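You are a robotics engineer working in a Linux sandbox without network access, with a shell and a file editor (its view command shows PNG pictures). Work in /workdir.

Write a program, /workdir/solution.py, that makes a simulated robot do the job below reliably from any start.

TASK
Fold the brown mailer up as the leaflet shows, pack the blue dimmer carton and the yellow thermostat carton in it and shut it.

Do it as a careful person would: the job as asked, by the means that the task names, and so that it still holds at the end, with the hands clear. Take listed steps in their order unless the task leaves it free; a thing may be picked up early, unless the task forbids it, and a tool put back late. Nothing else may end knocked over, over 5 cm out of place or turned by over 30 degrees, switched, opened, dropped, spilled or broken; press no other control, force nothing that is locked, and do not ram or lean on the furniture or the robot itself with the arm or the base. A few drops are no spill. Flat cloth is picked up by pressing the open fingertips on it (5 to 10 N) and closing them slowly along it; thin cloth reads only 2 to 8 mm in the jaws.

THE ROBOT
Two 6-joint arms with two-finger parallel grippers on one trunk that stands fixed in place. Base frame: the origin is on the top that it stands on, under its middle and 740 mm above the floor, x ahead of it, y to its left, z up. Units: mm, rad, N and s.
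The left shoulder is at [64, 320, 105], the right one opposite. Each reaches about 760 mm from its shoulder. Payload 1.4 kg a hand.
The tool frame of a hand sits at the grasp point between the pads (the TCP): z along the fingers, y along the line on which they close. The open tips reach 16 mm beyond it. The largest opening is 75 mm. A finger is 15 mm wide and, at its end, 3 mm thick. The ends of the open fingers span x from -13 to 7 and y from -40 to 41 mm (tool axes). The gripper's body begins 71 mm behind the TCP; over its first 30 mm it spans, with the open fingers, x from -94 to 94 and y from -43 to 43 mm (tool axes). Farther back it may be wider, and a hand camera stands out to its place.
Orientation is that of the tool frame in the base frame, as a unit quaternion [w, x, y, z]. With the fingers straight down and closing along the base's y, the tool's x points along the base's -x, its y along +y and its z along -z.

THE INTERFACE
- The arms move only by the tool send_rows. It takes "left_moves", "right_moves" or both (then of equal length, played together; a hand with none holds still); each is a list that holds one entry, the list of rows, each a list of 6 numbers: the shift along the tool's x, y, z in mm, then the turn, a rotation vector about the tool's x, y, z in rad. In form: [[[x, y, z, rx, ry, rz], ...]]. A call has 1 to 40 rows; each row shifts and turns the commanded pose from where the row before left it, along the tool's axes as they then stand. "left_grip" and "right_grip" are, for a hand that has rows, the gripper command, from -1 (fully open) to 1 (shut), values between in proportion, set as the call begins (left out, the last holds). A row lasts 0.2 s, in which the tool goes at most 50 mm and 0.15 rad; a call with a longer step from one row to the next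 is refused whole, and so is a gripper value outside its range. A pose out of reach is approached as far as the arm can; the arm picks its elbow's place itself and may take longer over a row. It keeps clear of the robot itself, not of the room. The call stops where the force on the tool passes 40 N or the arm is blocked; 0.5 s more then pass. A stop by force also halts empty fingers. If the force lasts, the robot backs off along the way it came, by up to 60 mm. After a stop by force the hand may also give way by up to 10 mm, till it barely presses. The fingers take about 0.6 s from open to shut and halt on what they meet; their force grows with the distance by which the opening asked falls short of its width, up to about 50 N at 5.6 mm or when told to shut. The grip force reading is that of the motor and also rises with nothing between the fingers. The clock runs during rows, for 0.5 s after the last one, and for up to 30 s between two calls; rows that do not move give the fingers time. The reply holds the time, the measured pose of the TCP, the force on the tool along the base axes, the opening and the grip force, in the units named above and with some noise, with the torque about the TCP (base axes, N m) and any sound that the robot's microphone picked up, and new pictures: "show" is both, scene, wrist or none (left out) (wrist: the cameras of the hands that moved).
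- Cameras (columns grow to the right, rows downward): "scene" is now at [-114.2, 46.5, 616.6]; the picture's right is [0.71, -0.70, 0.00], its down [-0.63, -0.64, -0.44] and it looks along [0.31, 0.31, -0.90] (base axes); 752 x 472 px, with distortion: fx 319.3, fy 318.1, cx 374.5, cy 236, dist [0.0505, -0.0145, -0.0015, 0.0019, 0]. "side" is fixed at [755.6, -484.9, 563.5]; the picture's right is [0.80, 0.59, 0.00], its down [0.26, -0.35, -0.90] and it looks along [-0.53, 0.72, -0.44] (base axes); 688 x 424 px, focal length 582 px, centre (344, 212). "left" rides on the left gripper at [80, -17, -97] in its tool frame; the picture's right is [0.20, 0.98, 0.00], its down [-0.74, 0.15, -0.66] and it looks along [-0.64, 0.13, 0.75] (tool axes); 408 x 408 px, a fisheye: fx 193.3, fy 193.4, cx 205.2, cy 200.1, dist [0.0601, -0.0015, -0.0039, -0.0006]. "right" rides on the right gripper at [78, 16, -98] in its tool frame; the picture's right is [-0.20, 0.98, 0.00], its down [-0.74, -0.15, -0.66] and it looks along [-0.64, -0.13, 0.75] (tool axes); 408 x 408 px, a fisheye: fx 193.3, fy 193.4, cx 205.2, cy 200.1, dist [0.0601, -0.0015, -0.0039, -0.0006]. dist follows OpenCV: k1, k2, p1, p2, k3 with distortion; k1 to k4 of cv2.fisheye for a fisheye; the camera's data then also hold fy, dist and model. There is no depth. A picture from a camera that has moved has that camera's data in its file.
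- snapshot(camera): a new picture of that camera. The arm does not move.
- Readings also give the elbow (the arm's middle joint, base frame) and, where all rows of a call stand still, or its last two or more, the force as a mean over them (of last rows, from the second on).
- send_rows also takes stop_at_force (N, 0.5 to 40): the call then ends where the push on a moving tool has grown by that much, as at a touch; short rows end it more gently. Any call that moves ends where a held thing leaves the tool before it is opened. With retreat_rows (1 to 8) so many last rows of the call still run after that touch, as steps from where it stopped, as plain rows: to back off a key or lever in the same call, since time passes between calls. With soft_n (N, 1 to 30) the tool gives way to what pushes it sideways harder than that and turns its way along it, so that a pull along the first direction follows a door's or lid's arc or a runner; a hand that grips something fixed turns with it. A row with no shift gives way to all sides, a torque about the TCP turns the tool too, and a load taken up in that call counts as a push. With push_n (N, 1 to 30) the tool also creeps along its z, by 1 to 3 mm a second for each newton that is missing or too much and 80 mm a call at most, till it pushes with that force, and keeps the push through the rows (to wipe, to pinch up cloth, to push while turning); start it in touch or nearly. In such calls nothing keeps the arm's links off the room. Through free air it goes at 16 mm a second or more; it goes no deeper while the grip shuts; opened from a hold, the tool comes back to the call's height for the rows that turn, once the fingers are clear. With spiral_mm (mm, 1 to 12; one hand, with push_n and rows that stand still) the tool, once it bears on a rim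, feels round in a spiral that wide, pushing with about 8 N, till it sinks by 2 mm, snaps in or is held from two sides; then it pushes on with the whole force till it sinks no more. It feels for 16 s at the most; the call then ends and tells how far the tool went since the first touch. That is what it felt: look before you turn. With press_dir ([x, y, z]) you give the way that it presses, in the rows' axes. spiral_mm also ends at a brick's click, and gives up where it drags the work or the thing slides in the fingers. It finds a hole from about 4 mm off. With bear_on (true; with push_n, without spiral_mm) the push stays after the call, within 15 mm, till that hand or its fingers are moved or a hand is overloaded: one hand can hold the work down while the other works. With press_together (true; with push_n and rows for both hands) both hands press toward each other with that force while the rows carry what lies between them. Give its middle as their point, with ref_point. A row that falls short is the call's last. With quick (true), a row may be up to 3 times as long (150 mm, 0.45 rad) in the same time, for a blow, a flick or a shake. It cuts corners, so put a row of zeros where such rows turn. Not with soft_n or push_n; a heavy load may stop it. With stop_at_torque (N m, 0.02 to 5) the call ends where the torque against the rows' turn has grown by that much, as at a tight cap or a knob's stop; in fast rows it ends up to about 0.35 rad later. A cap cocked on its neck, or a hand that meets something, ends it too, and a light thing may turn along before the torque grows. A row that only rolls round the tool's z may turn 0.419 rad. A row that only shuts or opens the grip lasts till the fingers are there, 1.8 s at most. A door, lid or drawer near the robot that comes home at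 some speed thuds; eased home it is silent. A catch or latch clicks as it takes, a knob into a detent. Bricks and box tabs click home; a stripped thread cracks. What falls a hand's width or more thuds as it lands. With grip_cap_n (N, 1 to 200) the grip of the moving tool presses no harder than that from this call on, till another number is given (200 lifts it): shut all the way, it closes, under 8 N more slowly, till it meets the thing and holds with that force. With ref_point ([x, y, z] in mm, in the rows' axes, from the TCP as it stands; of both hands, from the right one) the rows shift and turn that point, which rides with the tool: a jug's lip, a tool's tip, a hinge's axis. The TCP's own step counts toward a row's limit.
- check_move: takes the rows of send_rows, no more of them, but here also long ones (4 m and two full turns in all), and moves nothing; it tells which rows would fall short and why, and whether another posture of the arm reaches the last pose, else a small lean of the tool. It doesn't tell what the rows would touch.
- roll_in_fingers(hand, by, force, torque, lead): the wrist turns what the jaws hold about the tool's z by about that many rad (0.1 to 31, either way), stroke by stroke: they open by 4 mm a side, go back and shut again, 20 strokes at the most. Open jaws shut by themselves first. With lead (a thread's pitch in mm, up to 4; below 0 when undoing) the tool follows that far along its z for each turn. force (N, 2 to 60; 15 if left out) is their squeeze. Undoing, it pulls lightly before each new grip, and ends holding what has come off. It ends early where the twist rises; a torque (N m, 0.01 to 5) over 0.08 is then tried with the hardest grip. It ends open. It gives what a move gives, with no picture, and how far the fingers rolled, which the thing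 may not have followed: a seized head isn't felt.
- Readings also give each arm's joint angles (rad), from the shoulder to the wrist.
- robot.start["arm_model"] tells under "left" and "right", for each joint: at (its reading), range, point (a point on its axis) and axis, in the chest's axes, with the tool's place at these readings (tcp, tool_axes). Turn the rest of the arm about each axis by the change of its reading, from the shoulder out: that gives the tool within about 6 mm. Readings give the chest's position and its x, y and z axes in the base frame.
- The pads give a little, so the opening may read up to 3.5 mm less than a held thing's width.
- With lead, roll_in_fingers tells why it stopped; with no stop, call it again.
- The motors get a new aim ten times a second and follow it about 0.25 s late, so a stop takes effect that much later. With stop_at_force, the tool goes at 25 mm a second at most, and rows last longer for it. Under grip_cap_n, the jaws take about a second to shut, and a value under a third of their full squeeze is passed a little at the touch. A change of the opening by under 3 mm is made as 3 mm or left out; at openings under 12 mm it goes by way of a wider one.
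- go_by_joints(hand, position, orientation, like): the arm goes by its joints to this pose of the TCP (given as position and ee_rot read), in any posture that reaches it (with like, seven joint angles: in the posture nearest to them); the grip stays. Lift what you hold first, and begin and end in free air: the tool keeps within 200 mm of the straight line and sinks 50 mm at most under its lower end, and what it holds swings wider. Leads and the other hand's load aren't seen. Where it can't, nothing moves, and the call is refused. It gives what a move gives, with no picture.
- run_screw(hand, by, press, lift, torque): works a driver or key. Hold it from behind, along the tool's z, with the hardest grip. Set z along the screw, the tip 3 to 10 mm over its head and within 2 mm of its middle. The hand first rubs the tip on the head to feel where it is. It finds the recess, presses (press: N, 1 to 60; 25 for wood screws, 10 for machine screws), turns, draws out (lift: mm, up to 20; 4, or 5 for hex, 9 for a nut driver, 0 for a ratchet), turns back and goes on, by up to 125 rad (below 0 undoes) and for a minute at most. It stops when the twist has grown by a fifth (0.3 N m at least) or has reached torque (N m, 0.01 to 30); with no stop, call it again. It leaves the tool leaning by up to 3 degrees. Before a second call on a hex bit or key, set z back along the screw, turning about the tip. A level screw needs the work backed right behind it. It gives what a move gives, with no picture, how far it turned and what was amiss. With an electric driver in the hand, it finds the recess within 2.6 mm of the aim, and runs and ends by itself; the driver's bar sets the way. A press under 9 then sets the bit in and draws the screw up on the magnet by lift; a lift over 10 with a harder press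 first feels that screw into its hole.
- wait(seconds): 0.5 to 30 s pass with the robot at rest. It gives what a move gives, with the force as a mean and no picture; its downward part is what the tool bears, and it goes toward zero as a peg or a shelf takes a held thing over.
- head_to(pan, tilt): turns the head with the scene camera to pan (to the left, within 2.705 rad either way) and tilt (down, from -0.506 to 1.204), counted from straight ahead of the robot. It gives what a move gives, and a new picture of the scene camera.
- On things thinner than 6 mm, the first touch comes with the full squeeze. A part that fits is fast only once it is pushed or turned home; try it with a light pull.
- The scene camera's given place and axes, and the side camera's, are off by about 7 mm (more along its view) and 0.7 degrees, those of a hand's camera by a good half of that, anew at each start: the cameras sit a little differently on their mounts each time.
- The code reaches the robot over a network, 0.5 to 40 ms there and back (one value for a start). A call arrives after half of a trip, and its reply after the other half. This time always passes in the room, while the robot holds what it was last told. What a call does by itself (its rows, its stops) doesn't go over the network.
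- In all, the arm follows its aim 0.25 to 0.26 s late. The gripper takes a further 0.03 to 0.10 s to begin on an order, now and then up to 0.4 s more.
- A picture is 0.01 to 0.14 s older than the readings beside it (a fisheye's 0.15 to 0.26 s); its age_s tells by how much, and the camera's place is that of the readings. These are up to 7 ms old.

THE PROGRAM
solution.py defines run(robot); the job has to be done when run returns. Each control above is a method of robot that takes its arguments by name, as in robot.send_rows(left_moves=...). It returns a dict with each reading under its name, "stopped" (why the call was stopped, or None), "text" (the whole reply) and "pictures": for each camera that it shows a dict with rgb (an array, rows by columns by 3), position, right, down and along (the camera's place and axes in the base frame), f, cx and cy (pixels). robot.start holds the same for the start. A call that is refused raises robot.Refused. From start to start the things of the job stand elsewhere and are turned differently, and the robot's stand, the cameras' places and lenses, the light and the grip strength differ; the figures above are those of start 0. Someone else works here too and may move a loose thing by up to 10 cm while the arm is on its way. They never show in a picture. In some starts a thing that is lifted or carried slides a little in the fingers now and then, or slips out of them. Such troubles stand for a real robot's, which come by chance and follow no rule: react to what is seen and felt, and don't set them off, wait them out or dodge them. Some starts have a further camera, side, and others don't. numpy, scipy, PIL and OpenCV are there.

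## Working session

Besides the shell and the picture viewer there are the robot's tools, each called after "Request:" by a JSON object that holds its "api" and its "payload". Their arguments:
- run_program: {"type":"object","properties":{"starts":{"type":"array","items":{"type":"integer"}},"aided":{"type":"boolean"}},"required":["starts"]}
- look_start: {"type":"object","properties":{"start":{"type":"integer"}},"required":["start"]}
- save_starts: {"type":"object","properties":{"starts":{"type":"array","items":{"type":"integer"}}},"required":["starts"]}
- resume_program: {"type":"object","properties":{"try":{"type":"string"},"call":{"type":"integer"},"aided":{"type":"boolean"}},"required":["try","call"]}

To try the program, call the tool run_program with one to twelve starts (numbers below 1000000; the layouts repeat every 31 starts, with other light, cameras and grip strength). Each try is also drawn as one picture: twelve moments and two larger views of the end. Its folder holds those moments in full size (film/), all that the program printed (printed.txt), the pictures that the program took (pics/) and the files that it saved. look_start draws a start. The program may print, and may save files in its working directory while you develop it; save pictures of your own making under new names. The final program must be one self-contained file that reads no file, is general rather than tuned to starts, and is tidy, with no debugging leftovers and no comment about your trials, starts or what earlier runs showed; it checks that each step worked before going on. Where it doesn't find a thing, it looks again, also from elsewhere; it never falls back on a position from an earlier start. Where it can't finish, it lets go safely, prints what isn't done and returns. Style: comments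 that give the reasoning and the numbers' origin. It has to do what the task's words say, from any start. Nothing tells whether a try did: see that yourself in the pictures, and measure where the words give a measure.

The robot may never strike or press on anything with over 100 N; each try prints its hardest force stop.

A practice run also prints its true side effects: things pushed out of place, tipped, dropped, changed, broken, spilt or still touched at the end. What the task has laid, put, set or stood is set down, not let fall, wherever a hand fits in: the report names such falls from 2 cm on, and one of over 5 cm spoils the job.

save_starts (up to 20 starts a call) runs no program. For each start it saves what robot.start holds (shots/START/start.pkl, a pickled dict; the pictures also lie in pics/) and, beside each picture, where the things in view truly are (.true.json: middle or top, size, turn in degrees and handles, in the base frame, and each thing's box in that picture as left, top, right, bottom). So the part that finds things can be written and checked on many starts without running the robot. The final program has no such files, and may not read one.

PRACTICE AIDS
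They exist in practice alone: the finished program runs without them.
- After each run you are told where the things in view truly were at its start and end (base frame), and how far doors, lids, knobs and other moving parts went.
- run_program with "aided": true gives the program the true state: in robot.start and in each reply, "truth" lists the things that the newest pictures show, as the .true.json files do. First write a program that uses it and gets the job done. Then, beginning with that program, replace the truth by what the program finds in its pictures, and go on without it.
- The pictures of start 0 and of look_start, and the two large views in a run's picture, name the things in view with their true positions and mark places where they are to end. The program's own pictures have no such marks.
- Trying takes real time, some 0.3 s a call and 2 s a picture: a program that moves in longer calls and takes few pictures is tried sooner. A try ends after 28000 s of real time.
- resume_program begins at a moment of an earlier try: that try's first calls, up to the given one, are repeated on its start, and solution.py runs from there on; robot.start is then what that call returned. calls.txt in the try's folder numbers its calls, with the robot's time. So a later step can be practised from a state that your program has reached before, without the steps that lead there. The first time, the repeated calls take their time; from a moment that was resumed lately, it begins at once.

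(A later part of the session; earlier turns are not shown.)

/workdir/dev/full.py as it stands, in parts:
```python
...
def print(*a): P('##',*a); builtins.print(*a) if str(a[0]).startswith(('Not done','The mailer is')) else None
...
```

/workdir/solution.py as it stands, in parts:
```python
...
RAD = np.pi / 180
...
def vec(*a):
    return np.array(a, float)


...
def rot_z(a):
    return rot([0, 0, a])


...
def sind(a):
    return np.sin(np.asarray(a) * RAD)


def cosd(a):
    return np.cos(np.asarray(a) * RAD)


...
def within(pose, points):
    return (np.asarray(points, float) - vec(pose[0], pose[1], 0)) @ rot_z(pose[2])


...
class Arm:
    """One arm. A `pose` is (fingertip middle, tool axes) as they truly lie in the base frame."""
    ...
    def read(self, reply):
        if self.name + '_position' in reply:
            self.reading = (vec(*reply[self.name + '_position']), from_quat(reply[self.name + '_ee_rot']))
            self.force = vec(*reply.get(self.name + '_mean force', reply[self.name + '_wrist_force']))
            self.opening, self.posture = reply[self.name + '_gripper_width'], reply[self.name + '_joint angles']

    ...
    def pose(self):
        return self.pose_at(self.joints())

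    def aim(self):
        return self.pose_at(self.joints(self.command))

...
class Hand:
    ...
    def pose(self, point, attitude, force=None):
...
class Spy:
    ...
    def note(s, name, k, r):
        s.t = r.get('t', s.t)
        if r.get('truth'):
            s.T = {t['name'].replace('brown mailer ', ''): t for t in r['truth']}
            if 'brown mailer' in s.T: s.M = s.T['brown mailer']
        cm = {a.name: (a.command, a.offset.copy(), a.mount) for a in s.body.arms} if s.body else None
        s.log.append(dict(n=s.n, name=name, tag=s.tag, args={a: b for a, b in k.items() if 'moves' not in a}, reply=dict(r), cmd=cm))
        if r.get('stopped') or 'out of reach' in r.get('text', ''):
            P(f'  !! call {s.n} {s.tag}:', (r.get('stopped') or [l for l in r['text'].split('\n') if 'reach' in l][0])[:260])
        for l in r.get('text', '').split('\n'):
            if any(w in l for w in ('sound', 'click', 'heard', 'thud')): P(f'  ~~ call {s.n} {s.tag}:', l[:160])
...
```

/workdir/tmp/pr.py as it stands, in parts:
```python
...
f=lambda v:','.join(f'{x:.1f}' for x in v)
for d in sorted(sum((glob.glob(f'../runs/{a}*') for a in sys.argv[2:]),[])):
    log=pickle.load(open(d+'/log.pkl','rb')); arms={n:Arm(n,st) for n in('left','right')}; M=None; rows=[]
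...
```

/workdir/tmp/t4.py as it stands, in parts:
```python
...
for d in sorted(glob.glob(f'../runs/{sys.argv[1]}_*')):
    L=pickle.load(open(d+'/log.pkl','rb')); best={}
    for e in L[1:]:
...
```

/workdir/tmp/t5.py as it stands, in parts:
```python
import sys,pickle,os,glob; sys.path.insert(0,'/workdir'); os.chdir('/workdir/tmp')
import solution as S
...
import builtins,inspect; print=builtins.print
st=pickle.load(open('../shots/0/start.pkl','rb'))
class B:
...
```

```bash
cd /workdir; grep -n "NOTES" dev/full.py; cat > tmp/cr.py <<'E'
# crease steps: per call, hand radius from the outer crease and the three creases
import sys,pickle,glob,os; sys.path.insert(0,'/workdir'); os.chdir('/workdir/tmp')
from solution import *
import builtins; print=builtins.print
st=pickle.load(open('../shots/0/start.pkl','rb')); a,b=int(sys.argv[1]),int(sys.argv[2])
for d in sorted(sum((glob.glob(f'../runs/{a}*') for a in sys.argv[3:]),[])):
    log=pickle.load(open(d+'/log.pkl','rb')); arms={n:Arm(n,st) for n in('left','right')}; M=None; H={}; rows=[]
    for e in log:
        r=e['reply']
        for t in r.get('truth') or []:
            if t['name']=='brown mailer': M=vec(*t['centre'][:2],t['yaw']*RAD)
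            elif 'now' in t: H[''.join(w[0] for w in t['name'].split()[2:])]=t['now']
        for A in arms.values(): A.read(r)
        if not e['cmd'] or not e['tag'].startswith('crease'): continue
        n=e['tag'].split()[2]; A=arms[n]; A.command,A.offset,_=e['cmd'][n]; p,R=A.pose(); q=within(M,p); sg=np.sign(q[0]); z=rot_z(-M[2])@R[:,2]
        o=H.get(n[0]+'ow',0); u=vec(abs(q[0])-93.3,q[2]-1.5); er=rot_z(-M[2])@(p-A.aim()[0])
        rows.append((e['n'],n[0],A.opening,f"{e['n']}: r{u@(cosd(o),sind(o)):.0f},{u@(-sind(o),cosd(o)):.0f} e{er[0]*sg:.0f},{er[2]:.0f} a{np.degrees(np.arctan2(-z[2],-z[0]*sg)):.0f} w{A.opening:.0f} {o:.0f}/{H.get(n[0]+'wt',0):.0f}/{H.get(n[0]+'iw',0):.0f}"))
    for k,row in enumerate(rows):
        if 11<row[2]<17 and not 11<rows[k-1][2]<17 and rows[k-1][2]<4: print(d.split('start')[-1].ljust(3),row[1],' | '.join(r[3] for r in rows[k+a:k+b]).replace('-0','0'))
E
python3 tmp/cr.py -1 4 091
```

```text
34:NOTES=(); LATEST=1e11
37:    if r.tag.startswith(NOTES):
14  r 287: r99,5 e9,-10 a54 w2 40/-2/15 | 288: r96,26 e6,-3 a50 w14 33/3/37 | 289: r70,37 e28,-10 a54 w16 0/2/79 | 290: r87,30 e30,-13 a55 w4 0/0/59 | 291: r62,31 e-9,35 a111 w2 0/-1/111
14  l 318: r94,7 e6,-10 a53 w2 42/0/12 | 319: r94,20 e4,-3 a49 w14 37/4/25 | 320: r68,29 e29,-16 a54 w15 2/17/56 | 321: r78,23 e27,-15 a54 w6 3/12/46 | 322: r62,17 e-2,21 a113 w2 0/1/112
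2   r 375: r94,4 e4,-9 a54 w2 44/-1/11 | 376: r94,21 e2,-2 a49 w14 38/3/29 | 377: r68,33 e29,-13 a55 w16 0/10/70 | 378: r85,20 e33,-15 a58 w2 5/5/47 | 379: r85,20 e0,0 a58 w2 5/5/46
2   l 406: r97,6 e10,-9 a55 w2 41/-1/14 | 407: r92,26 e6,-4 a50 w14 33/4/38 | 408: r68,35 e28,-12 a54 w15 0/4/75 | 409: r81,29 e28,-13 a55 w6 0/1/62 | 410: r60,30 e-7,33 a112 w2 0/0/112
2   r 431: r92,2 e4,-11 a53 w2 44/-2/10 | 432: r94,19 e3,-3 a49 w14 38/3/29 | 433: r68,32 e28,-15 a55 w16 0/9/70 | 434: r82,24 e30,-19 a56 w3 0/5/52 | 435: r62,26 e-5,29 a113 w2 0/0/113
23  l 228: r97,9 e8,-9 a54 w2 40/1/14 | 229: r96,23 e4,0 a50 w14 36/5/27 | 230: r77,24 e27,-3 a52 w13 15/11/43 | 231: r84,15 e27,-4 a53 w3 17/6/31 | 232: r64,20 e-1,25 a115 w3 0/3/112
23  r 258: r92,4 e3,-10 a54 w2 44/0/9 | 259: r93,16 e2,-3 a49 w14 41/4/18 | 260: r58,7 e5,-3 a48 w14 42/2/15 | 261: r59,1 e1,0 a47 w2 45/1/3 | 262: r63,4 e8,13 a115 w2 4/102/10
34  l 222: r94,7 e7,-10 a54 w2 41/0/13 | 223: r91,24 e4,-5 a50 w14 34/4/32 | 224: r95,20 e40,-1 a54 w14 17/2/28 | 225: r95,19 e1,-1 a54 w14 17/2/28 | 226: r95,19 e0,0 a54 w14 17/2/28
34  l 255: r93,4 e4,-11 a53 w2 44/-1/11 | 256: r95,22 e3,-1 a49 w14 37/4/31 | 257: r69,35 e32,-9 a53 w15 1/13/64 | 258: r87,27 e34,-12 a55 w3 2/6/48 | 259: r60,32 e-8,38 a113 w3 0/0/112
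34  r 294: r93,6 e4,-10 a53 w2 43/1/10 | 295: r94,15 e2,-3 a49 w14 41/4/16 | 296: r59,6 e6,-5 a48 w14 39/3/14 | 297: r60,0 e3,-1 a48 w2 44/3/3 | 298: r62,5 e7,11 a116 w2 2/108/6
35  l 225: r98,12 e13,-13 a55 w2 34/0/20 | 226: r92,33 e7,-5 a49 w14 27/5/44 | 227: r67,41 e29,-6 a52 w16 0/6/77 | 228: r86,35 e34,-8 a53 w4 0/2/57 | 229: r65,22 e-3,29 a113 w2 0/0/112
35  r 265: r96,6 e8,-9 a54 w2 41/0/13 | 266: r95,22 e5,-2 a50 w14 36/4/30 | 267: r70,7 e11,-6 a49 w14 30/3/26 | 268: r71,0 e7,-2 a48 w2 34/-2/16 | 269: r68,9 e1,13 a114 w2 0/64/50
38  l 247: r96,7 e6,-10 a54 w2 41/0/14 | 248: r94,23 e4,-4 a49 w14 34/4/32 | 249: r68,34 e28,-13 a54 w16 0/8/70 | 250: r82,26 e30,-17 a55 w3 0/4/53 | 251: r61,25 e-6,29 a112 w3 0/0/112
38  r 278: r94,6 e8,-10 a54 w2 42/-2/14 | 279: r92,24 e5,-4 a50 w14 35/2/35 | 280: r67,34 e31,-13 a54 w16 0/6/74 | 281: r78,29 e30,-13 a55 w7 0/2/63 | 282: r60,28 e-3,32 a113 w2 0/0/113
39  l 252: r97,5 e7,-9 a54 w2 42/-1/13 | 253: r96,24 e4,-2 a49 w14 35/3/35 | 254: r70,36 e29,-10 a54 w16 0/8/73 | 255: r88,27 e30,-15 a55 w2 0/3/53 | 256: r62,31 e-11,36 a111 w2 0/0/111
39  r 283: r94,7 e7,-10 a54 w2 42/-2/14 | 284: r92,22 e5,-5 a50 w14 36/2/32 | 285: r68,31 e33,-15 a55 w15 0/5/72 | 286: r79,24 e33,-18 a56 w4 0/3/56 | 287: r60,24 e0,27 a114 w2 0/0/114
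42  r 222: r95,4 e5,-7 a54 w2 45/-2/11 | 223: r94,20 e2,0 a50 w14 40/2/28 | 224: r69,32 e29,-14 a55 w16 0/12/66 | 225: r83,24 e30,-16 a56 w3 1/7/51 | 226: r63,21 e-4,25 a114 w2 0/0/113
42  l 253: r96,7 e5,-8 a54 w2 42/0/12 | 254: r95,19 e3,-2 a50 w14 38/4/24 | 255: r65,7 e8,-6 a49 w14 32/3/21 | 256: r66,1 e3,-2 a48 w2 37/5/7 | 257: r62,5 e-2,9 a113 w2 0/104/10
46  l 322: r90,7 e3,-12 a54 w2 42/1/11 | 323: r91,17 e2,-6 a50 w14 39/4/20 | 324: r69,24 e29,-23 a55 w14 0/14/57 | 325: r69,3 e15,-15 a51 w2 21/5/25 | 326: r67,9 e6,15 a115 w2 0/66/50
46  r 361: r95,5 e4,-8 a53 w2 43/0/10 | 362: r96,16 e3,-2 a49 w14 40/4/18 | 363: r62,6 e6,-1 a48 w14 41/1/16 | 364: r62,0 e3,1 a47 w2 44/2/2 | 365: r63,5 e5,10 a115 w2 2/106/7
56  l 220: r95,6 e9,-9 a54 w2 42/0/12 | 221: r92,21 e5,-3 a49 w14 37/4/28 | 222: r68,32 e29,-15 a54 w16 0/10/67 | 223: r78,26 e28,-17 a54 w6 0/8/55 | 224: r61,24 e-4,27 a112 w2 0/0/112
56  r 251: r95,7 e8,-9 a54 w2 41/0/12 | 252: r96,21 e5,-1 a49 w14 38/4/25 | 253: r66,33 e32,-14 a54 w16 0/15/63 | 254: r80,25 e33,-17 a56 w3 0/10/49 | 255: r64,17 e3,22 a114 w2 0/2/111
```

```bash
cd /workdir; f() { cut -c1-170 runs/091_start$1/out.txt | grep -v "^   [0-9]* t[0-9]* seen\|^survey\|plan.*here [0-9.]* cpu"; }; f 31 | head -40; f 31 | tail -4; echo; f 5
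```

```text
wall 03:17:18
   plan raise the back wall: here inf -> [285.  15. -16.] 0.30 cpu5
  !! call 33 : right hand out of reach, approached as far as the arm can: row 7 (row 7: the arm would meet the other arm; short by 13.0 mm and 0.087 rad)
  !! call 35 : right hand out of reach, approached as far as the arm can: row 1 (row 1: the arm would meet the other arm; short by 5.0 mm and 0.035 rad)
  !! call 37 : right hand out of reach, approached as far as the arm can: row 1 (row 1: the arm would meet the other arm; short by 13.0 mm and 0.087 rad)
  !! call 39 : right hand out of reach, approached as far as the arm can: row 1 (row 1: the arm would meet the other arm; short by 6.0 mm and 0.035 rad)
  !! call 41 : right hand out of reach, approached as far as the arm can: row 1 (row 1: the arm would meet the other arm; short by 11.0 mm and 0.07 rad)
  !! call 43 : right hand out of reach, approached as far as the arm can: row 1 (row 1: the arm would meet the other arm; short by 6.0 mm and 0.035 rad)
  !! call 45 : right hand out of reach, approached as far as the arm can: row 1 (row 1: the arm would meet the other arm; short by 13.0 mm and 0.087 rad)
  !! call 47 : right hand out of reach, approached as far as the arm can: row 1 (row 1: the arm would meet the other arm; short by 7.0 mm and 0.052 rad)
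  !! call 49 : right hand out of reach, approached as far as the arm can: row 1 (row 1: the arm would meet the other arm; short by 13.0 mm and 0.087 rad)
  !! call 51 : right hand out of reach, approached as far as the arm can: row 1 (row 1: the arm would meet the other arm; short by 7.0 mm and 0.052 rad)
  !! call 53 : right hand out of reach, approached as far as the arm can: row 1 (row 1: the arm would meet the other arm; short by 12.0 mm and 0.087 rad)
  !! call 55 : right hand out of reach, approached as far as the arm can: row 1 (row 1: the arm would meet the other arm; short by 6.0 mm and 0.035 rad)
  !! call 57 : right hand out of reach, approached as far as the arm can: row 1 (row 1: the arm would meet the other arm; short by 13.0 mm and 0.087 rad)
  !! call 59 : right hand out of reach, approached as far as the arm can: row 1 (row 1: the arm would meet the other arm; short by 6.0 mm and 0.035 rad)
  !! call 61 : right hand out of reach, approached as far as the arm can: row 1 (row 1: the arm would meet the other arm; short by 13.0 mm and 0.087 rad)
  !! call 63 : right hand out of reach, approached as far as the arm can: row 1 (row 1: the arm would meet the other arm; short by 6.0 mm and 0.035 rad)
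  !! call 65 : right hand out of reach, approached as far as the arm can: row 1 (row 1: the arm would meet the other arm; short by 12.0 mm and 0.087 rad)
  !! call 67 : right hand out of reach, approached as far as the arm can: row 1 (row 1: the arm would meet the other arm; short by 6.0 mm and 0.035 rad)
  !! call 69 : right hand out of reach, approached as far as the arm can: row 1 (row 1: the arm would meet the other arm; short by 12.0 mm and 0.087 rad)
  !! call 71 : right hand out of reach, approached as far as the arm can: row 1 (row 1: the arm would meet the other arm; short by 6.0 mm and 0.035 rad)
  !! call 73 : right hand out of reach, approached as far as the arm can: row 1 (row 1: the arm would meet the other arm; short by 12.0 mm and 0.087 rad)
  !! call 75 : right hand out of reach, approached as far as the arm can: row 1 (row 1: the arm would meet the other arm; short by 6.0 mm and 0.035 rad)
  !! call 77 : right hand out of reach, approached as far as the arm can: row 1 (row 1: the arm would meet the other arm; short by 13.0 mm and 0.087 rad)
  !! call 79 : right hand out of reach, approached as far as the arm can: row 1 (row 1: the arm would meet the other arm; short by 6.0 mm and 0.035 rad)
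  !! call 81 : right hand out of reach, approached as far as the arm can: row 1 (row 1: the arm would meet the other arm; short by 13.0 mm and 0.087 rad)
  !! call 83 : right hand out of reach, approached as far as the arm can: row 1 (row 1: the arm would meet the other arm; short by 6.0 mm and 0.035 rad)
  !! call 85 : right hand out of reach, approached as far as the arm can: row 1 (row 1: the arm would meet the other arm; short by 13.0 mm and 0.087 rad)
  !! call 87 : right hand out of reach, approached as far as the arm can: row 1 (row 1: the arm would meet the other arm; short by 6.0 mm and 0.035 rad)
  !! call 89 : right hand out of reach, approached as far as the arm can: row 1 (row 1: the arm would meet the other arm; short by 13.0 mm and 0.087 rad)
  !! call 91 : right hand out of reach, approached as far as the arm can: row 1 (row 1: the arm would meet the other arm; short by 6.0 mm and 0.035 rad)
  !! call 93 : right hand out of reach, approached as far as the arm can: row 1 (row 1: the arm would meet the other arm; short by 13.0 mm and 0.087 rad)
  !! call 95 : right hand out of reach, approached as far as the arm can: row 1 (row 1: the arm would meet the other arm; short by 6.0 mm and 0.035 rad)
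  !! call 97 : right hand out of reach, approached as far as the arm can: row 1 (row 1: the arm would meet the other arm; short by 13.0 mm and 0.087 rad)
  !! call 99 : right hand out of reach, approached as far as the arm can: row 1 (row 1: the arm would meet the other arm; short by 6.0 mm and 0.035 rad)
  !! call 101 : right hand out of reach, approached as far as the arm can: row 1 (row 1: the arm would meet the other arm; short by 12.0 mm and 0.087 rad)
  !! call 103 : right hand out of reach, approached as far as the arm can: row 1 (row 1: the arm would meet the other arm; short by 6.0 mm and 0.035 rad)
  !! call 105 : right hand out of reach, approached as far as the arm can: row 1 (row 1: the arm would meet the other arm; short by 12.0 mm and 0.087 rad)
  !! call 107 : right hand out of reach, approached as far as the arm can: row 1 (row 1: the arm would meet the other arm; short by 6.0 mm and 0.035 rad)
  !! call 1987 : right hand out of reach, approached as far as the arm can: row 1 (row 1: the arm would meet the other arm; short by 6.0 mm and 0.035 rad)
  !! call 1989 : right hand out of reach, approached as far as the arm can: row 1 (row 1: the arm would meet the other arm; short by 12.0 mm and 0.087 rad)
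EXC _iterencode_list:319 < _iterencode_list:328 < _iterencode_list:328 < _iterencode_dict:409 < _iterencode_dict:409 < _iterencode:435 < dump:181 < call:65 < f:2353 < pla
calls 1990 t 1516.4 cpu 12 03:59:51

wall 03:18:24
   plan raise the back wall: here inf -> [285. -15. 196.] 0.30 cpu5
35 t80 seen [179. -51.] 131 d0.000 s0.96 e[1.5 0.6] -0.1 
== 77 t168 raise the back wall #1
   variant A
## a flap could not be lifted by its edge
108 t237 seen [278. -17.] -169 d0.000 s1.00 e[1.2 0.6] -0.2 f35
== 108 t237 raise the back wall #2
## the fingers missed the tuck
  !! call 128 raise the back wall: left hand out of reach, approached as far as the arm can: row 1 (row 1: the arm can't take that pose from this posture; short by 0.0 mm
134 t292 seen [286. -61.] -173 d0.000 s1.00 e[1.6 0.4] -0.5 f24
== 134 t292 raise the back wall #3
## the fingers missed the tuck
158 t349 seen [289. -93.] -175 d0.000 s1.00 e[2.4 0.3] -0.4 f37 t-8
   plan raise the back wall: here 0.82 -> [300.   5. 196.] 0.36 cpu36
== 166 t374 raise the back wall #4
## the fingers missed the tuck
190 t422 seen [297. -19.] -163 d0.000 s1.00 e[ 2.3 -0.1] -0.7 f37 t-9
== 190 t422 raise the back wall #5
## the fingers missed the tuck
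214 t477 seen [303. -48.] -165 d0.000 s1.00 e[1.6 0.3] -0.1 f37
## could not raise the back wall
## Not done: raise the back wall; raise the front wall; fold the left ears in; fold the right ears in; crease the left side wall; crease the right side wall; roll the lef
calls 214 t 477.1 cpu 51 03:34:17
```

```bash
cd /workdir; for s in 39 42 56 34 35 38 23 14 46 2; do echo "--- $s $(grep -o 'variant .' runs/091_start$s/out.txt | head -1)"; awk '/^== .*roll the/{exit} {print}' runs/091_start$s/out.txt | grep "^==.*#[2-9]\|^## \|!!\|press the front" | cut -c1-150 | uniq; done; python3 tmp/pr.py "raise the back" 091 | cut -c1-170
```

```text
--- 39 variant B
  !! call 139 fold the left ears in: left hand out of reach, approached as far as the arm can: row 5 (row 5: the arm would meet the robot's body; shor
== 171 t386 fold the left ears in #2
--- 42 variant A
--- 56 variant A
## the hands cannot slide the blank
--- 34 variant B
  !! call 224 crease the left side wall: stopped in row 4 (right hand): the force on the tool passed its limit at 40 N (the readings are from after th
## stopped in row 4 (right hand): the force on the tool passed its limit at 40 N (the readings are from after the stop); the commanded pose is now the
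== 244 t576 crease the left side wall #2
--- 35 variant B
--- 38 variant B
  !! call 30 : left hand out of reach, approached as far as the arm can: row 29 (row 29: the arm would meet the other arm; short by 16.0 mm and 0.035 
## a hand fell short of its way
  !! call 38 : right hand out of reach, approached as far as the arm can: row 5 (row 5: the arm would meet the other arm; short by 13.0 mm and 0.0 rad
## the fingers missed the inner wall
== 231 t550 crease the left side wall #2
--- 23 variant B
## the hands cannot slide the blank
--- 14 variant B
  !! call 29 : right hand out of reach, approached as far as the arm can: row 4 (row 4: the arm would meet the robot's body; short by 5.0 mm and 0.0 r
  !! call 31 : right hand out of reach, approached as far as the arm can: row 1 (row 1: the arm would meet the robot's body; short by 5.0 mm and 0.0 r
  !! call 33 : right hand out of reach, approached as far as the arm can: row 1 (row 1: the arm would meet the robot's body; short by 4.0 mm and 0.0 r
  !! call 35 : right hand out of reach, approached as far as the arm can: row 1 (row 1: the arm would meet the robot's body; short by 11.0 mm and 0.0 
  !! call 37 : right hand out of reach, approached as far as the arm can: row 1 (row 1: the arm would meet the robot's body; short by 12.0 mm and 0.0 
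== 188 t425 fold the right ears in #2
--- 46 variant B
  !! call 61 : right hand out of reach, approached as far as the arm can: row 10 (row 10: the arm would meet the robot's body; short by 4.0 mm and 0.0
  !! call 153 fold the left ears in: stopped in row 8 (right hand): the force on the tool passed its limit at 40 N (the readings are from after the st
## stopped in row 8 (right hand): the force on the tool passed its limit at 40 N (the readings are from after the stop); the commanded pose is now the
## the mailer has been moved
## the fingers missed the front wall
## the mailer has been moved
== 223 t597 fold the left ears in #2
--- 2 variant B
== 186 t444 fold the right ears in #2
== 232 t539 fold the right ears in #3
== 278 t635 fold the right ears in #4
  !! call 378 crease the right side wall: stopped in row 2 (left hand): the force on the tool passed its limit at 40 N (the readings are from after th
## stopped in row 2 (left hand): the force on the tool passed its limit at 40 N (the readings are from after the stop); the commanded pose is now the 
== 420 t947 crease the right side wall #2
091_start42 75 r r299 z0 -3.8 F5 edge 52.6,-121.4,2.0 e -17.7,-64.2,-14.3 F 0.4,-9.2,4.7 lean3.7,2.8 -> e-55 lean5 tilt 38 fw 9.6 
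091_start5 85 l r308 z0 -3.1 F7 edge -58.5,-120.3,1.4 e 14.4,-62.5,-14.0 F -0.6,-9.0,5.0 lean4.0,-3.0 -> e-2 lean16 tilt 0 fw -1.3 SLIP
091_start5 97 l r310 z0 0.7 F11 edge -56.9,-120.8,2.0 e 15.4,-66.7,-22.0 F -1.2,-10.7,5.5 lean9.5,-3.5 -> e-4 lean21 tilt 0 fw 35.0 SLIP
091_start56 66 r r321 z0 -4.3 F3 edge 55.1,-120.9,1.5 e -13.6,-59.1,-11.3 F -4.3,-12.2,3.1 lean4.5,3.5 -> e-52 lean6 tilt 38 fw 9.0 
```

```bash
cd /workdir; ls; wc -l src/*.py; ls runs | tail -30
```

```text
__pycache__
b.sh
dev
o.sh
pics
runs
shots
solution.py
src
start0
tmp
   253 src/a_geom.py
   102 src/b2_model.py
   190 src/b3_see.py
   122 src/b4_room.py
   119 src/b_flat.py
   305 src/c_arm.py
    80 src/d_cal.py
    66 src/e_drag.py
   310 src/f_fold.py
   185 src/g_side.py
    50 src/h_pack.py
   142 src/i_lid.py
   404 src/j_job.py
  2328 total
084_start8
085_start25
086_start25
087_start8
088_start0
088_start11
088_start15
088_start2
088_start22
088_start25
088_start3
088_start4
088_start5
088_start6
088_start7
088_start8
089_start0
090_start1
091_start14
091_start2
091_start23
091_start31
091_start34
091_start35
091_start38
091_start39
091_start42
091_start46
091_start5
091_start56
```

```bash
cd /workdir; cat src/c_arm.py
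```

```text
# ------------------------------------------------------------------ moving

MOST_LEAN = 20 * RAD


class Arm:
    """One arm. A `pose` is (fingertip middle, tool axes) as they truly lie in the base frame."""

    def __init__(self, name, start):
        self.name, self.side = name, 1 if name == 'right' else -1
        self.shoulder = vec(60, -300 * self.side, 105)
        self.offset = np.zeros(9)              # true less read: six joint angles, the shoulder's place
        self.load = None                       # the carton that it holds
        self.astray = False                    # whether its command is only roughly known
        self.read(start)
        self.command = self.reading
        view = View(start['pictures'][name])
        p, R = self.reading
        self.given_mount = self.mount = (R.T @ view.R, R.T @ (view.t - p))

    def read(self, reply):
        if self.name + '_position' in reply:
            self.reading = (vec(*reply[self.name + '_position']), from_quat(reply[self.name + '_ee_rot']))
            self.force = vec(*reply.get(self.name + '_mean force', reply[self.name + '_wrist_force']))
            self.opening, self.posture = reply[self.name + '_gripper_width'], reply[self.name + '_joint angles']

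    def joints(self, read=None):
        return inverse(*(read or self.reading), self.shoulder)[0]

    def true_tcp(self, q, offset):
        return forward(q + offset[:6], self.shoulder + offset[6:])

    def pose_at(self, q):
        p, R = self.true_tcp(q, self.offset)
        return p + R @ TIP, R

    def pose(self):
        return self.pose_at(self.joints())

    def aim(self):
        return self.pose_at(self.joints(self.command))

    def solve(self, pose):
        """The joint readings that put the hand at a pose, and their room (rad) to the limits;
        200 mm between the hand and the robot's body count as one radian."""
        p, R = pose[0] - pose[1] @ TIP, pose[1]
        q, stretch = inverse(p, R, self.shoulder + self.offset[6:])
        q = q - self.offset[:6]
        return q, min(stretch, self.joint_room(q))

    def nearest(self, pose):
        """The joint readings for a pose. Where the joints lack room for it, the fingertips keep their place and
        the hand leans as little as will do; that lean (rad) is given too."""
        point, R = pose
        lean = np.zeros(3)
        for _ in range(6):
            q, room = self.solve((point, rot(lean) @ R))
            if room > .02 or np.linalg.norm(lean) > MOST_LEAN:
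                break
            slope = vec(*(self.solve((point, rot(lean + e) @ R))[1] - room for e in np.eye(3) * .01)) / .01
            lean += slope * (.03 - room) / (slope @ slope + 1e-3)
        return q, np.linalg.norm(lean) if room > .02 else np.inf

    def joint_room(self, q):
        out = 20 + np.sin(np.cumsum(q[1:4])) @ (264, 252, 74)           # right over the shoulder, the wrist would swing the arm round
        return min((q - JOINT_LOW).min(), (JOINT_HIGH - q).min(), body_gap(q, self.shoulder) / 200, (out - 36) / 200)

    def balls(self, q=None, opening=None):
        q = self.joints() if q is None else q
        balls = arm_balls(q + self.offset[:6], self.shoulder + self.offset[6:], self.opening if opening is None else opening)
        return np.vstack([balls, [*balls[:4, :3].mean(0), 40]]) if self.load else balls

    def room(self, poses):
        return min(self.solve(pose)[1] for pose in poses)

    def loaded(self, pose, force):
        """The pose to command so that the fingertips, at `pose`, press with `force` (N). The joints are
        springs; across the fingers the hand gives 5 mm for each newton, far too much to leave out."""
        q = self.solve(pose)[0]
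        tip = self.pose_at(q)[0]
        torque = np.array([(self.pose_at(q + e)[0] - tip) @ force for e in np.eye(6) * 1e-4]) / 1e-4
        bend = torque / JOINT_STIFFNESS
        # An arm that stays much over 100 mm behind its command counts as blocked.
        return self.pose_at(q + bend * min(1, 85 / (np.linalg.norm(self.pose_at(q + bend)[0] - tip) + 1e-9)))

    def camera_at(self, q, offset):
        p, R = self.true_tcp(q, offset)
        return R @ self.mount[0], p + R @ self.mount[1]


def parked(arm, ahead, aside):
    return vec(ahead, -arm.side * aside, 110), tool(10, -arm.side * 30, 180)


def as_balls(things):
    return np.pad(np.vstack([thing.cloud() for thing in things]), ((0, 0), (0, 1)))


def too_long(a, b):
    return np.linalg.norm(b[0] - a[0]) > 48 or np.linalg.norm(rotvec(a[1].T @ b[1])) > .145


def part_way(a, b, u):
    return a[0] + (b[0] - a[0]) * u, a[1] @ rot(rotvec(a[1].T @ b[1]) * u)


def find_route(arm, first, last, opening, obstacles):
    """Joint angles that lead from first to last clear of the table and of the obstacles (balls), or None.
    The way keeps 20 mm from everything, but for its ends, which may lie nearer."""
    def clearance(q):
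        balls = arm.balls(q, opening)
        return min(gap_between(balls, obstacles), (balls[:, 2] - balls[:, 3]).min() - 3), balls[0, :3]

    ends = [clearance(first), clearance(last)]

    def free(a, b):
        steps = np.linspace(0, 1, int(abs(b - a).max() / .05) + 3)[1:]
        for u in steps[np.argsort(abs(steps - .5))]:
            q = a + (b - a) * u
            gap, tip = clearance(q)
            need = min(20, *(least - 3 + .25 * np.linalg.norm(tip - end) for least, end in ends))
            if gap < need or arm.joint_room(q) < 0 or q[2] < .4:          # under 0.4 the elbow is about to straighten
                return False
        return True

    # Two trees grow from the ends, at random and ever wider, till they meet.
    random, trees = np.random.default_rng(0), ([[first]], [[last]])
    if free(first, last):
        return [last]
    for k in range(400):
        own, other = trees[k % 2], trees[1 - k % 2]
        q = first + (last - first) * random.random() + random.normal(size=6) * min(.15 + k / 200, .7) * vec(1, 1, 1, 1, .6, .6)
        way = min(own, key=lambda way: abs(way[-1] - q).max())
        q = np.clip(way[-1] + (q - way[-1]) * min(1, .5 / abs(q - way[-1]).max()), JOINT_LOW + .05, JOINT_HIGH - .05)
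        if free(way[-1], q):
            own.append(way + [q])
            for rest in sorted(other, key=lambda way: abs(way[-1] - q).max())[:2]:
                if free(q, rest[-1]):
                    way = (own[-1] + rest[::-1])[::1 - k % 2 * 2]
                    short = [first]
                    while len(way) > 1:
                        way = way[next((i for i in range(len(way) - 1, 1, -1) if free(way[0], way[i])), 1):]
                        short.append(way[0])
                    return short[1:]
    return None


class Body:
    """Both arms and the cameras. `things` are what they have to keep clear of; each gives a cloud() of points."""

    rehearses = False

    def __init__(self, robot):
        self.robot, self.things, self.clicks = robot, [], 0
        self.head_shift = np.zeros(6)          # how the head's camera sits off on its mount
        self.last_look = None                  # is called once, when the hands have travelled and are about to touch
        self.left, self.right = self.arms = [Arm(name, robot.start) for name in ('left', 'right')]

    def take(self, reply):
        for arm in self.arms:
            arm.read(reply)
        self.clicks += (reply.get('heard') or '').count('click')
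        return reply

    def other(self, arm):
        return self.left if arm is self.right else self.right

    def balls(self):
        return np.vstack([arm.balls() for arm in self.arms])

    def wait(self, seconds):
        self.take(self.robot.wait(seconds=seconds))

    def move(self, paths, step=25, rest=1, grip=None, **options):
        """Take each arm of `paths` straight through its poses, at `step` mm a row, then stand for `rest` rows."""
        check, self.last_look = self.last_look, None
        if check:
            check()
        paths = {arm: list(p) if isinstance(p, list) else [p] for arm, p in paths.items()}
        legs = max(1, *map(len, paths.values()))
        paths = {arm: ([arm.aim()] + p + (p[-1:] or [arm.aim()]) * legs) for arm, p in paths.items()}
        track = {arm: [] for arm in paths}
        for k in range(legs):
            n = max(max(np.linalg.norm(p[k + 1][0] - p[k][0]) / step,
                        np.linalg.norm(rotvec(p[k][1].T @ p[k + 1][1])) / .11) for p in paths.values())
            for arm, p in paths.items():
                for u in np.linspace(0, 1, max(1, int(np.ceil(n))) + 1)[1:]:
                    q, lean = arm.nearest(part_way(p[k], p[k + 1], u))
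                    if lean > MOST_LEAN and (u == 1 or not track[arm]):
                        raise Trouble(f'the {arm.name} hand cannot reach {p[k + 1][0].round()}')
                    track[arm].append(q if lean <= MOST_LEAN else track[arm][-1])
        self.send(track, rest, grip or {}, options)

    def travel(self, arm, pose, opening):
        """Take an arm through free air to a pose, round whatever is in the way. An opening of None keeps the grip."""
        q, (goal, lean) = arm.joints(arm.command), arm.nearest(pose)
        obstacles = np.vstack([self.other(arm).balls(), as_balls(self.things)])
        route = lean < MOST_LEAN and find_route(arm, q, goal, max(opening or 0, arm.opening), obstacles)
        if not route:
            raise Trouble(f'the {arm.name} hand has no way to {pose[0].round()}')
        track = []
        for corner in route:
            fine = q + (corner - q) * np.linspace(0, 1, 9)[:, None]
            ends = [forward(angles, arm.shoulder) for angles in fine]
            rows = 8 * max(max(np.linalg.norm(b - a) / 30, np.linalg.norm(rotvec(A.T @ B)) / .12)
                           for (a, A), (b, B) in zip(ends, ends[1:]))
            track += list(q + (corner - q) * np.linspace(0, 1, int(rows) + 2)[1:, None])
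            q = corner
        self.send({arm: track}, 1, {} if opening is None else {arm: opening}, {})

    def send(self, track, rest, grip, options):
        for arm, width in grip.items():
            options[arm.name + '_grip'] = float(np.clip(1 - width / 37.5, -1, 1))
        self.play({arm: [forward(q, arm.shoulder) for q in angles + angles[-1:] * rest] for arm, angles in track.items()}, options)

    def anchor(self, arm):
        """Rows count on from the commanded pose, which a stop leaves up to 20 mm and 6 degrees from the one that is read.
        Only go_by_joints sets it outright."""
        with suppress(self.robot.Refused):
            reply = self.robot.go_by_joints(hand=arm.name, position=arm.command[0].tolist(),
                                            orientation=to_quat(arm.command[1]).tolist(), like=list(arm.posture))
            arm.astray = bool(self.take(reply)['stopped'])

    def play(self, track, options):
        """Send poses, as the arms read them, as rows."""
        for arm in track:
            if arm.astray:
                self.anchor(arm)
        track, k = {arm: [arm.command] + poses for arm, poses in track.items()}, 1
        while k < len(next(iter(track.values()))):
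            if any(too_long(*poses[k - 1:k + 1]) for poses in track.values()):
                for poses in track.values():
                    poses.insert(k, part_way(*poses[k - 1:k + 1], .5))
            else:
                k += 1
        for first in range(1, k, 40):
            for arm, poses in track.items():
                rows = []
                for p, R in poses[first:first + 40]:
                    p0, R0 = arm.command
                    rows.append(np.r_[R0.T @ (p - p0), rotvec(R0.T @ R)].round(6).tolist())
                    arm.command = (p, R)
                options[arm.name + '_moves'] = [rows]
            try:
                reply = self.take(self.robot.send_rows(**options))
            except self.robot.Refused as refusal:
                reply = {'stopped': str(refusal)}
            if reply['stopped']:
                meant = {arm: track.get(arm) or [arm.command] * k for arm in self.arms}
                for arm in self.arms:                                     # a stop unloads both arms
                    arm.command, arm.astray = arm.reading, True
                # Card that slides between the fingers counts as lost, though it is meant to slide: take up the push and go on.
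                slid = re.search(r'row (\d+).*left the tool', reply['stopped'])
                if not slid or any(arm.load for arm in self.arms):
                    raise Trouble(reply['stopped'])
                row = min(first + int(slid[1]) - 1, k - 1)
                return self.play({arm: [part_way(arm.reading, poses[row], u) for u in (.3, .6, .85)] + poses[row:]
                                  for arm, poses in meant.items()}, options)
            if 'out of reach' in reply['text']:                           # a row that only grazes a limit is left out
                short = re.search(r'row (\d+): .*short by ([\d.]+) mm', reply['text'])
                row = first + int(short[1]) - 1 if short else k
                for arm, poses in track.items():
                    arm.command, arm.astray = poses[row - 1] if short else arm.reading, True
                if not short or float(short[2]) > 15:
                    raise Trouble('a hand fell short of its way')
                return self.play({arm: poses[row + 2:] for arm, poses in track.items()}, options)

    def holds(self, arm, least=.8):
        """Shut jaws read 0 when they are empty, and 1.9 on one layer of card."""
        return arm.opening > least

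    def where(self, arm, expected):
        return arm.pose()[0]

    def touch(self, poses, known=True):
        """Lower hands till they bear on what should lie right under them at `poses`. Where its height is known, correct
        the arms' heights by it: pictures fix the height only to 4 mm, more than the card is thick."""
        def lowered(by):
            return {arm: (p - by * UP, R) for arm, (p, R) in poses.items()}

        self.move(lowered(-8), step=12, rest=0)
        for depth in (10, 16):
            self.move(lowered(depth), step=5, rest=2)
            # A free hand rests within 2 mm of its aim; 4.5 mm above it, it presses with about 5 N.
            landed = [arm for arm in poses if arm.pose()[0][2] - arm.aim()[0][2] > 4.5]
            if len(landed) == len(poses):
                break
        for arm in landed if known else ():
            arm.offset[8] -= arm.pose()[0][2] - poses[arm][0][2]
        return landed

    def head_view(self, pan=0):
        """A new picture of the head's camera, nearly as far down as it looks."""
        reply = self.take(self.robot.head_to(pan=float(pan), tilt=1.15))
        view = View(reply['pictures']['scene'], np.vstack([self.balls(), MAST, FEET]))
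        view.R, view.t = remounted(view.given, self.head_shift)
        return view

    def hand_view(self, arm):
        """A new picture of a hand's camera, placed by the calibrated arm."""
        view = View(self.robot.snapshot(camera=arm.name)['pictures'][arm.name])
        view.R, view.t = arm.camera_at(arm.joints(), arm.offset)
        return view
```

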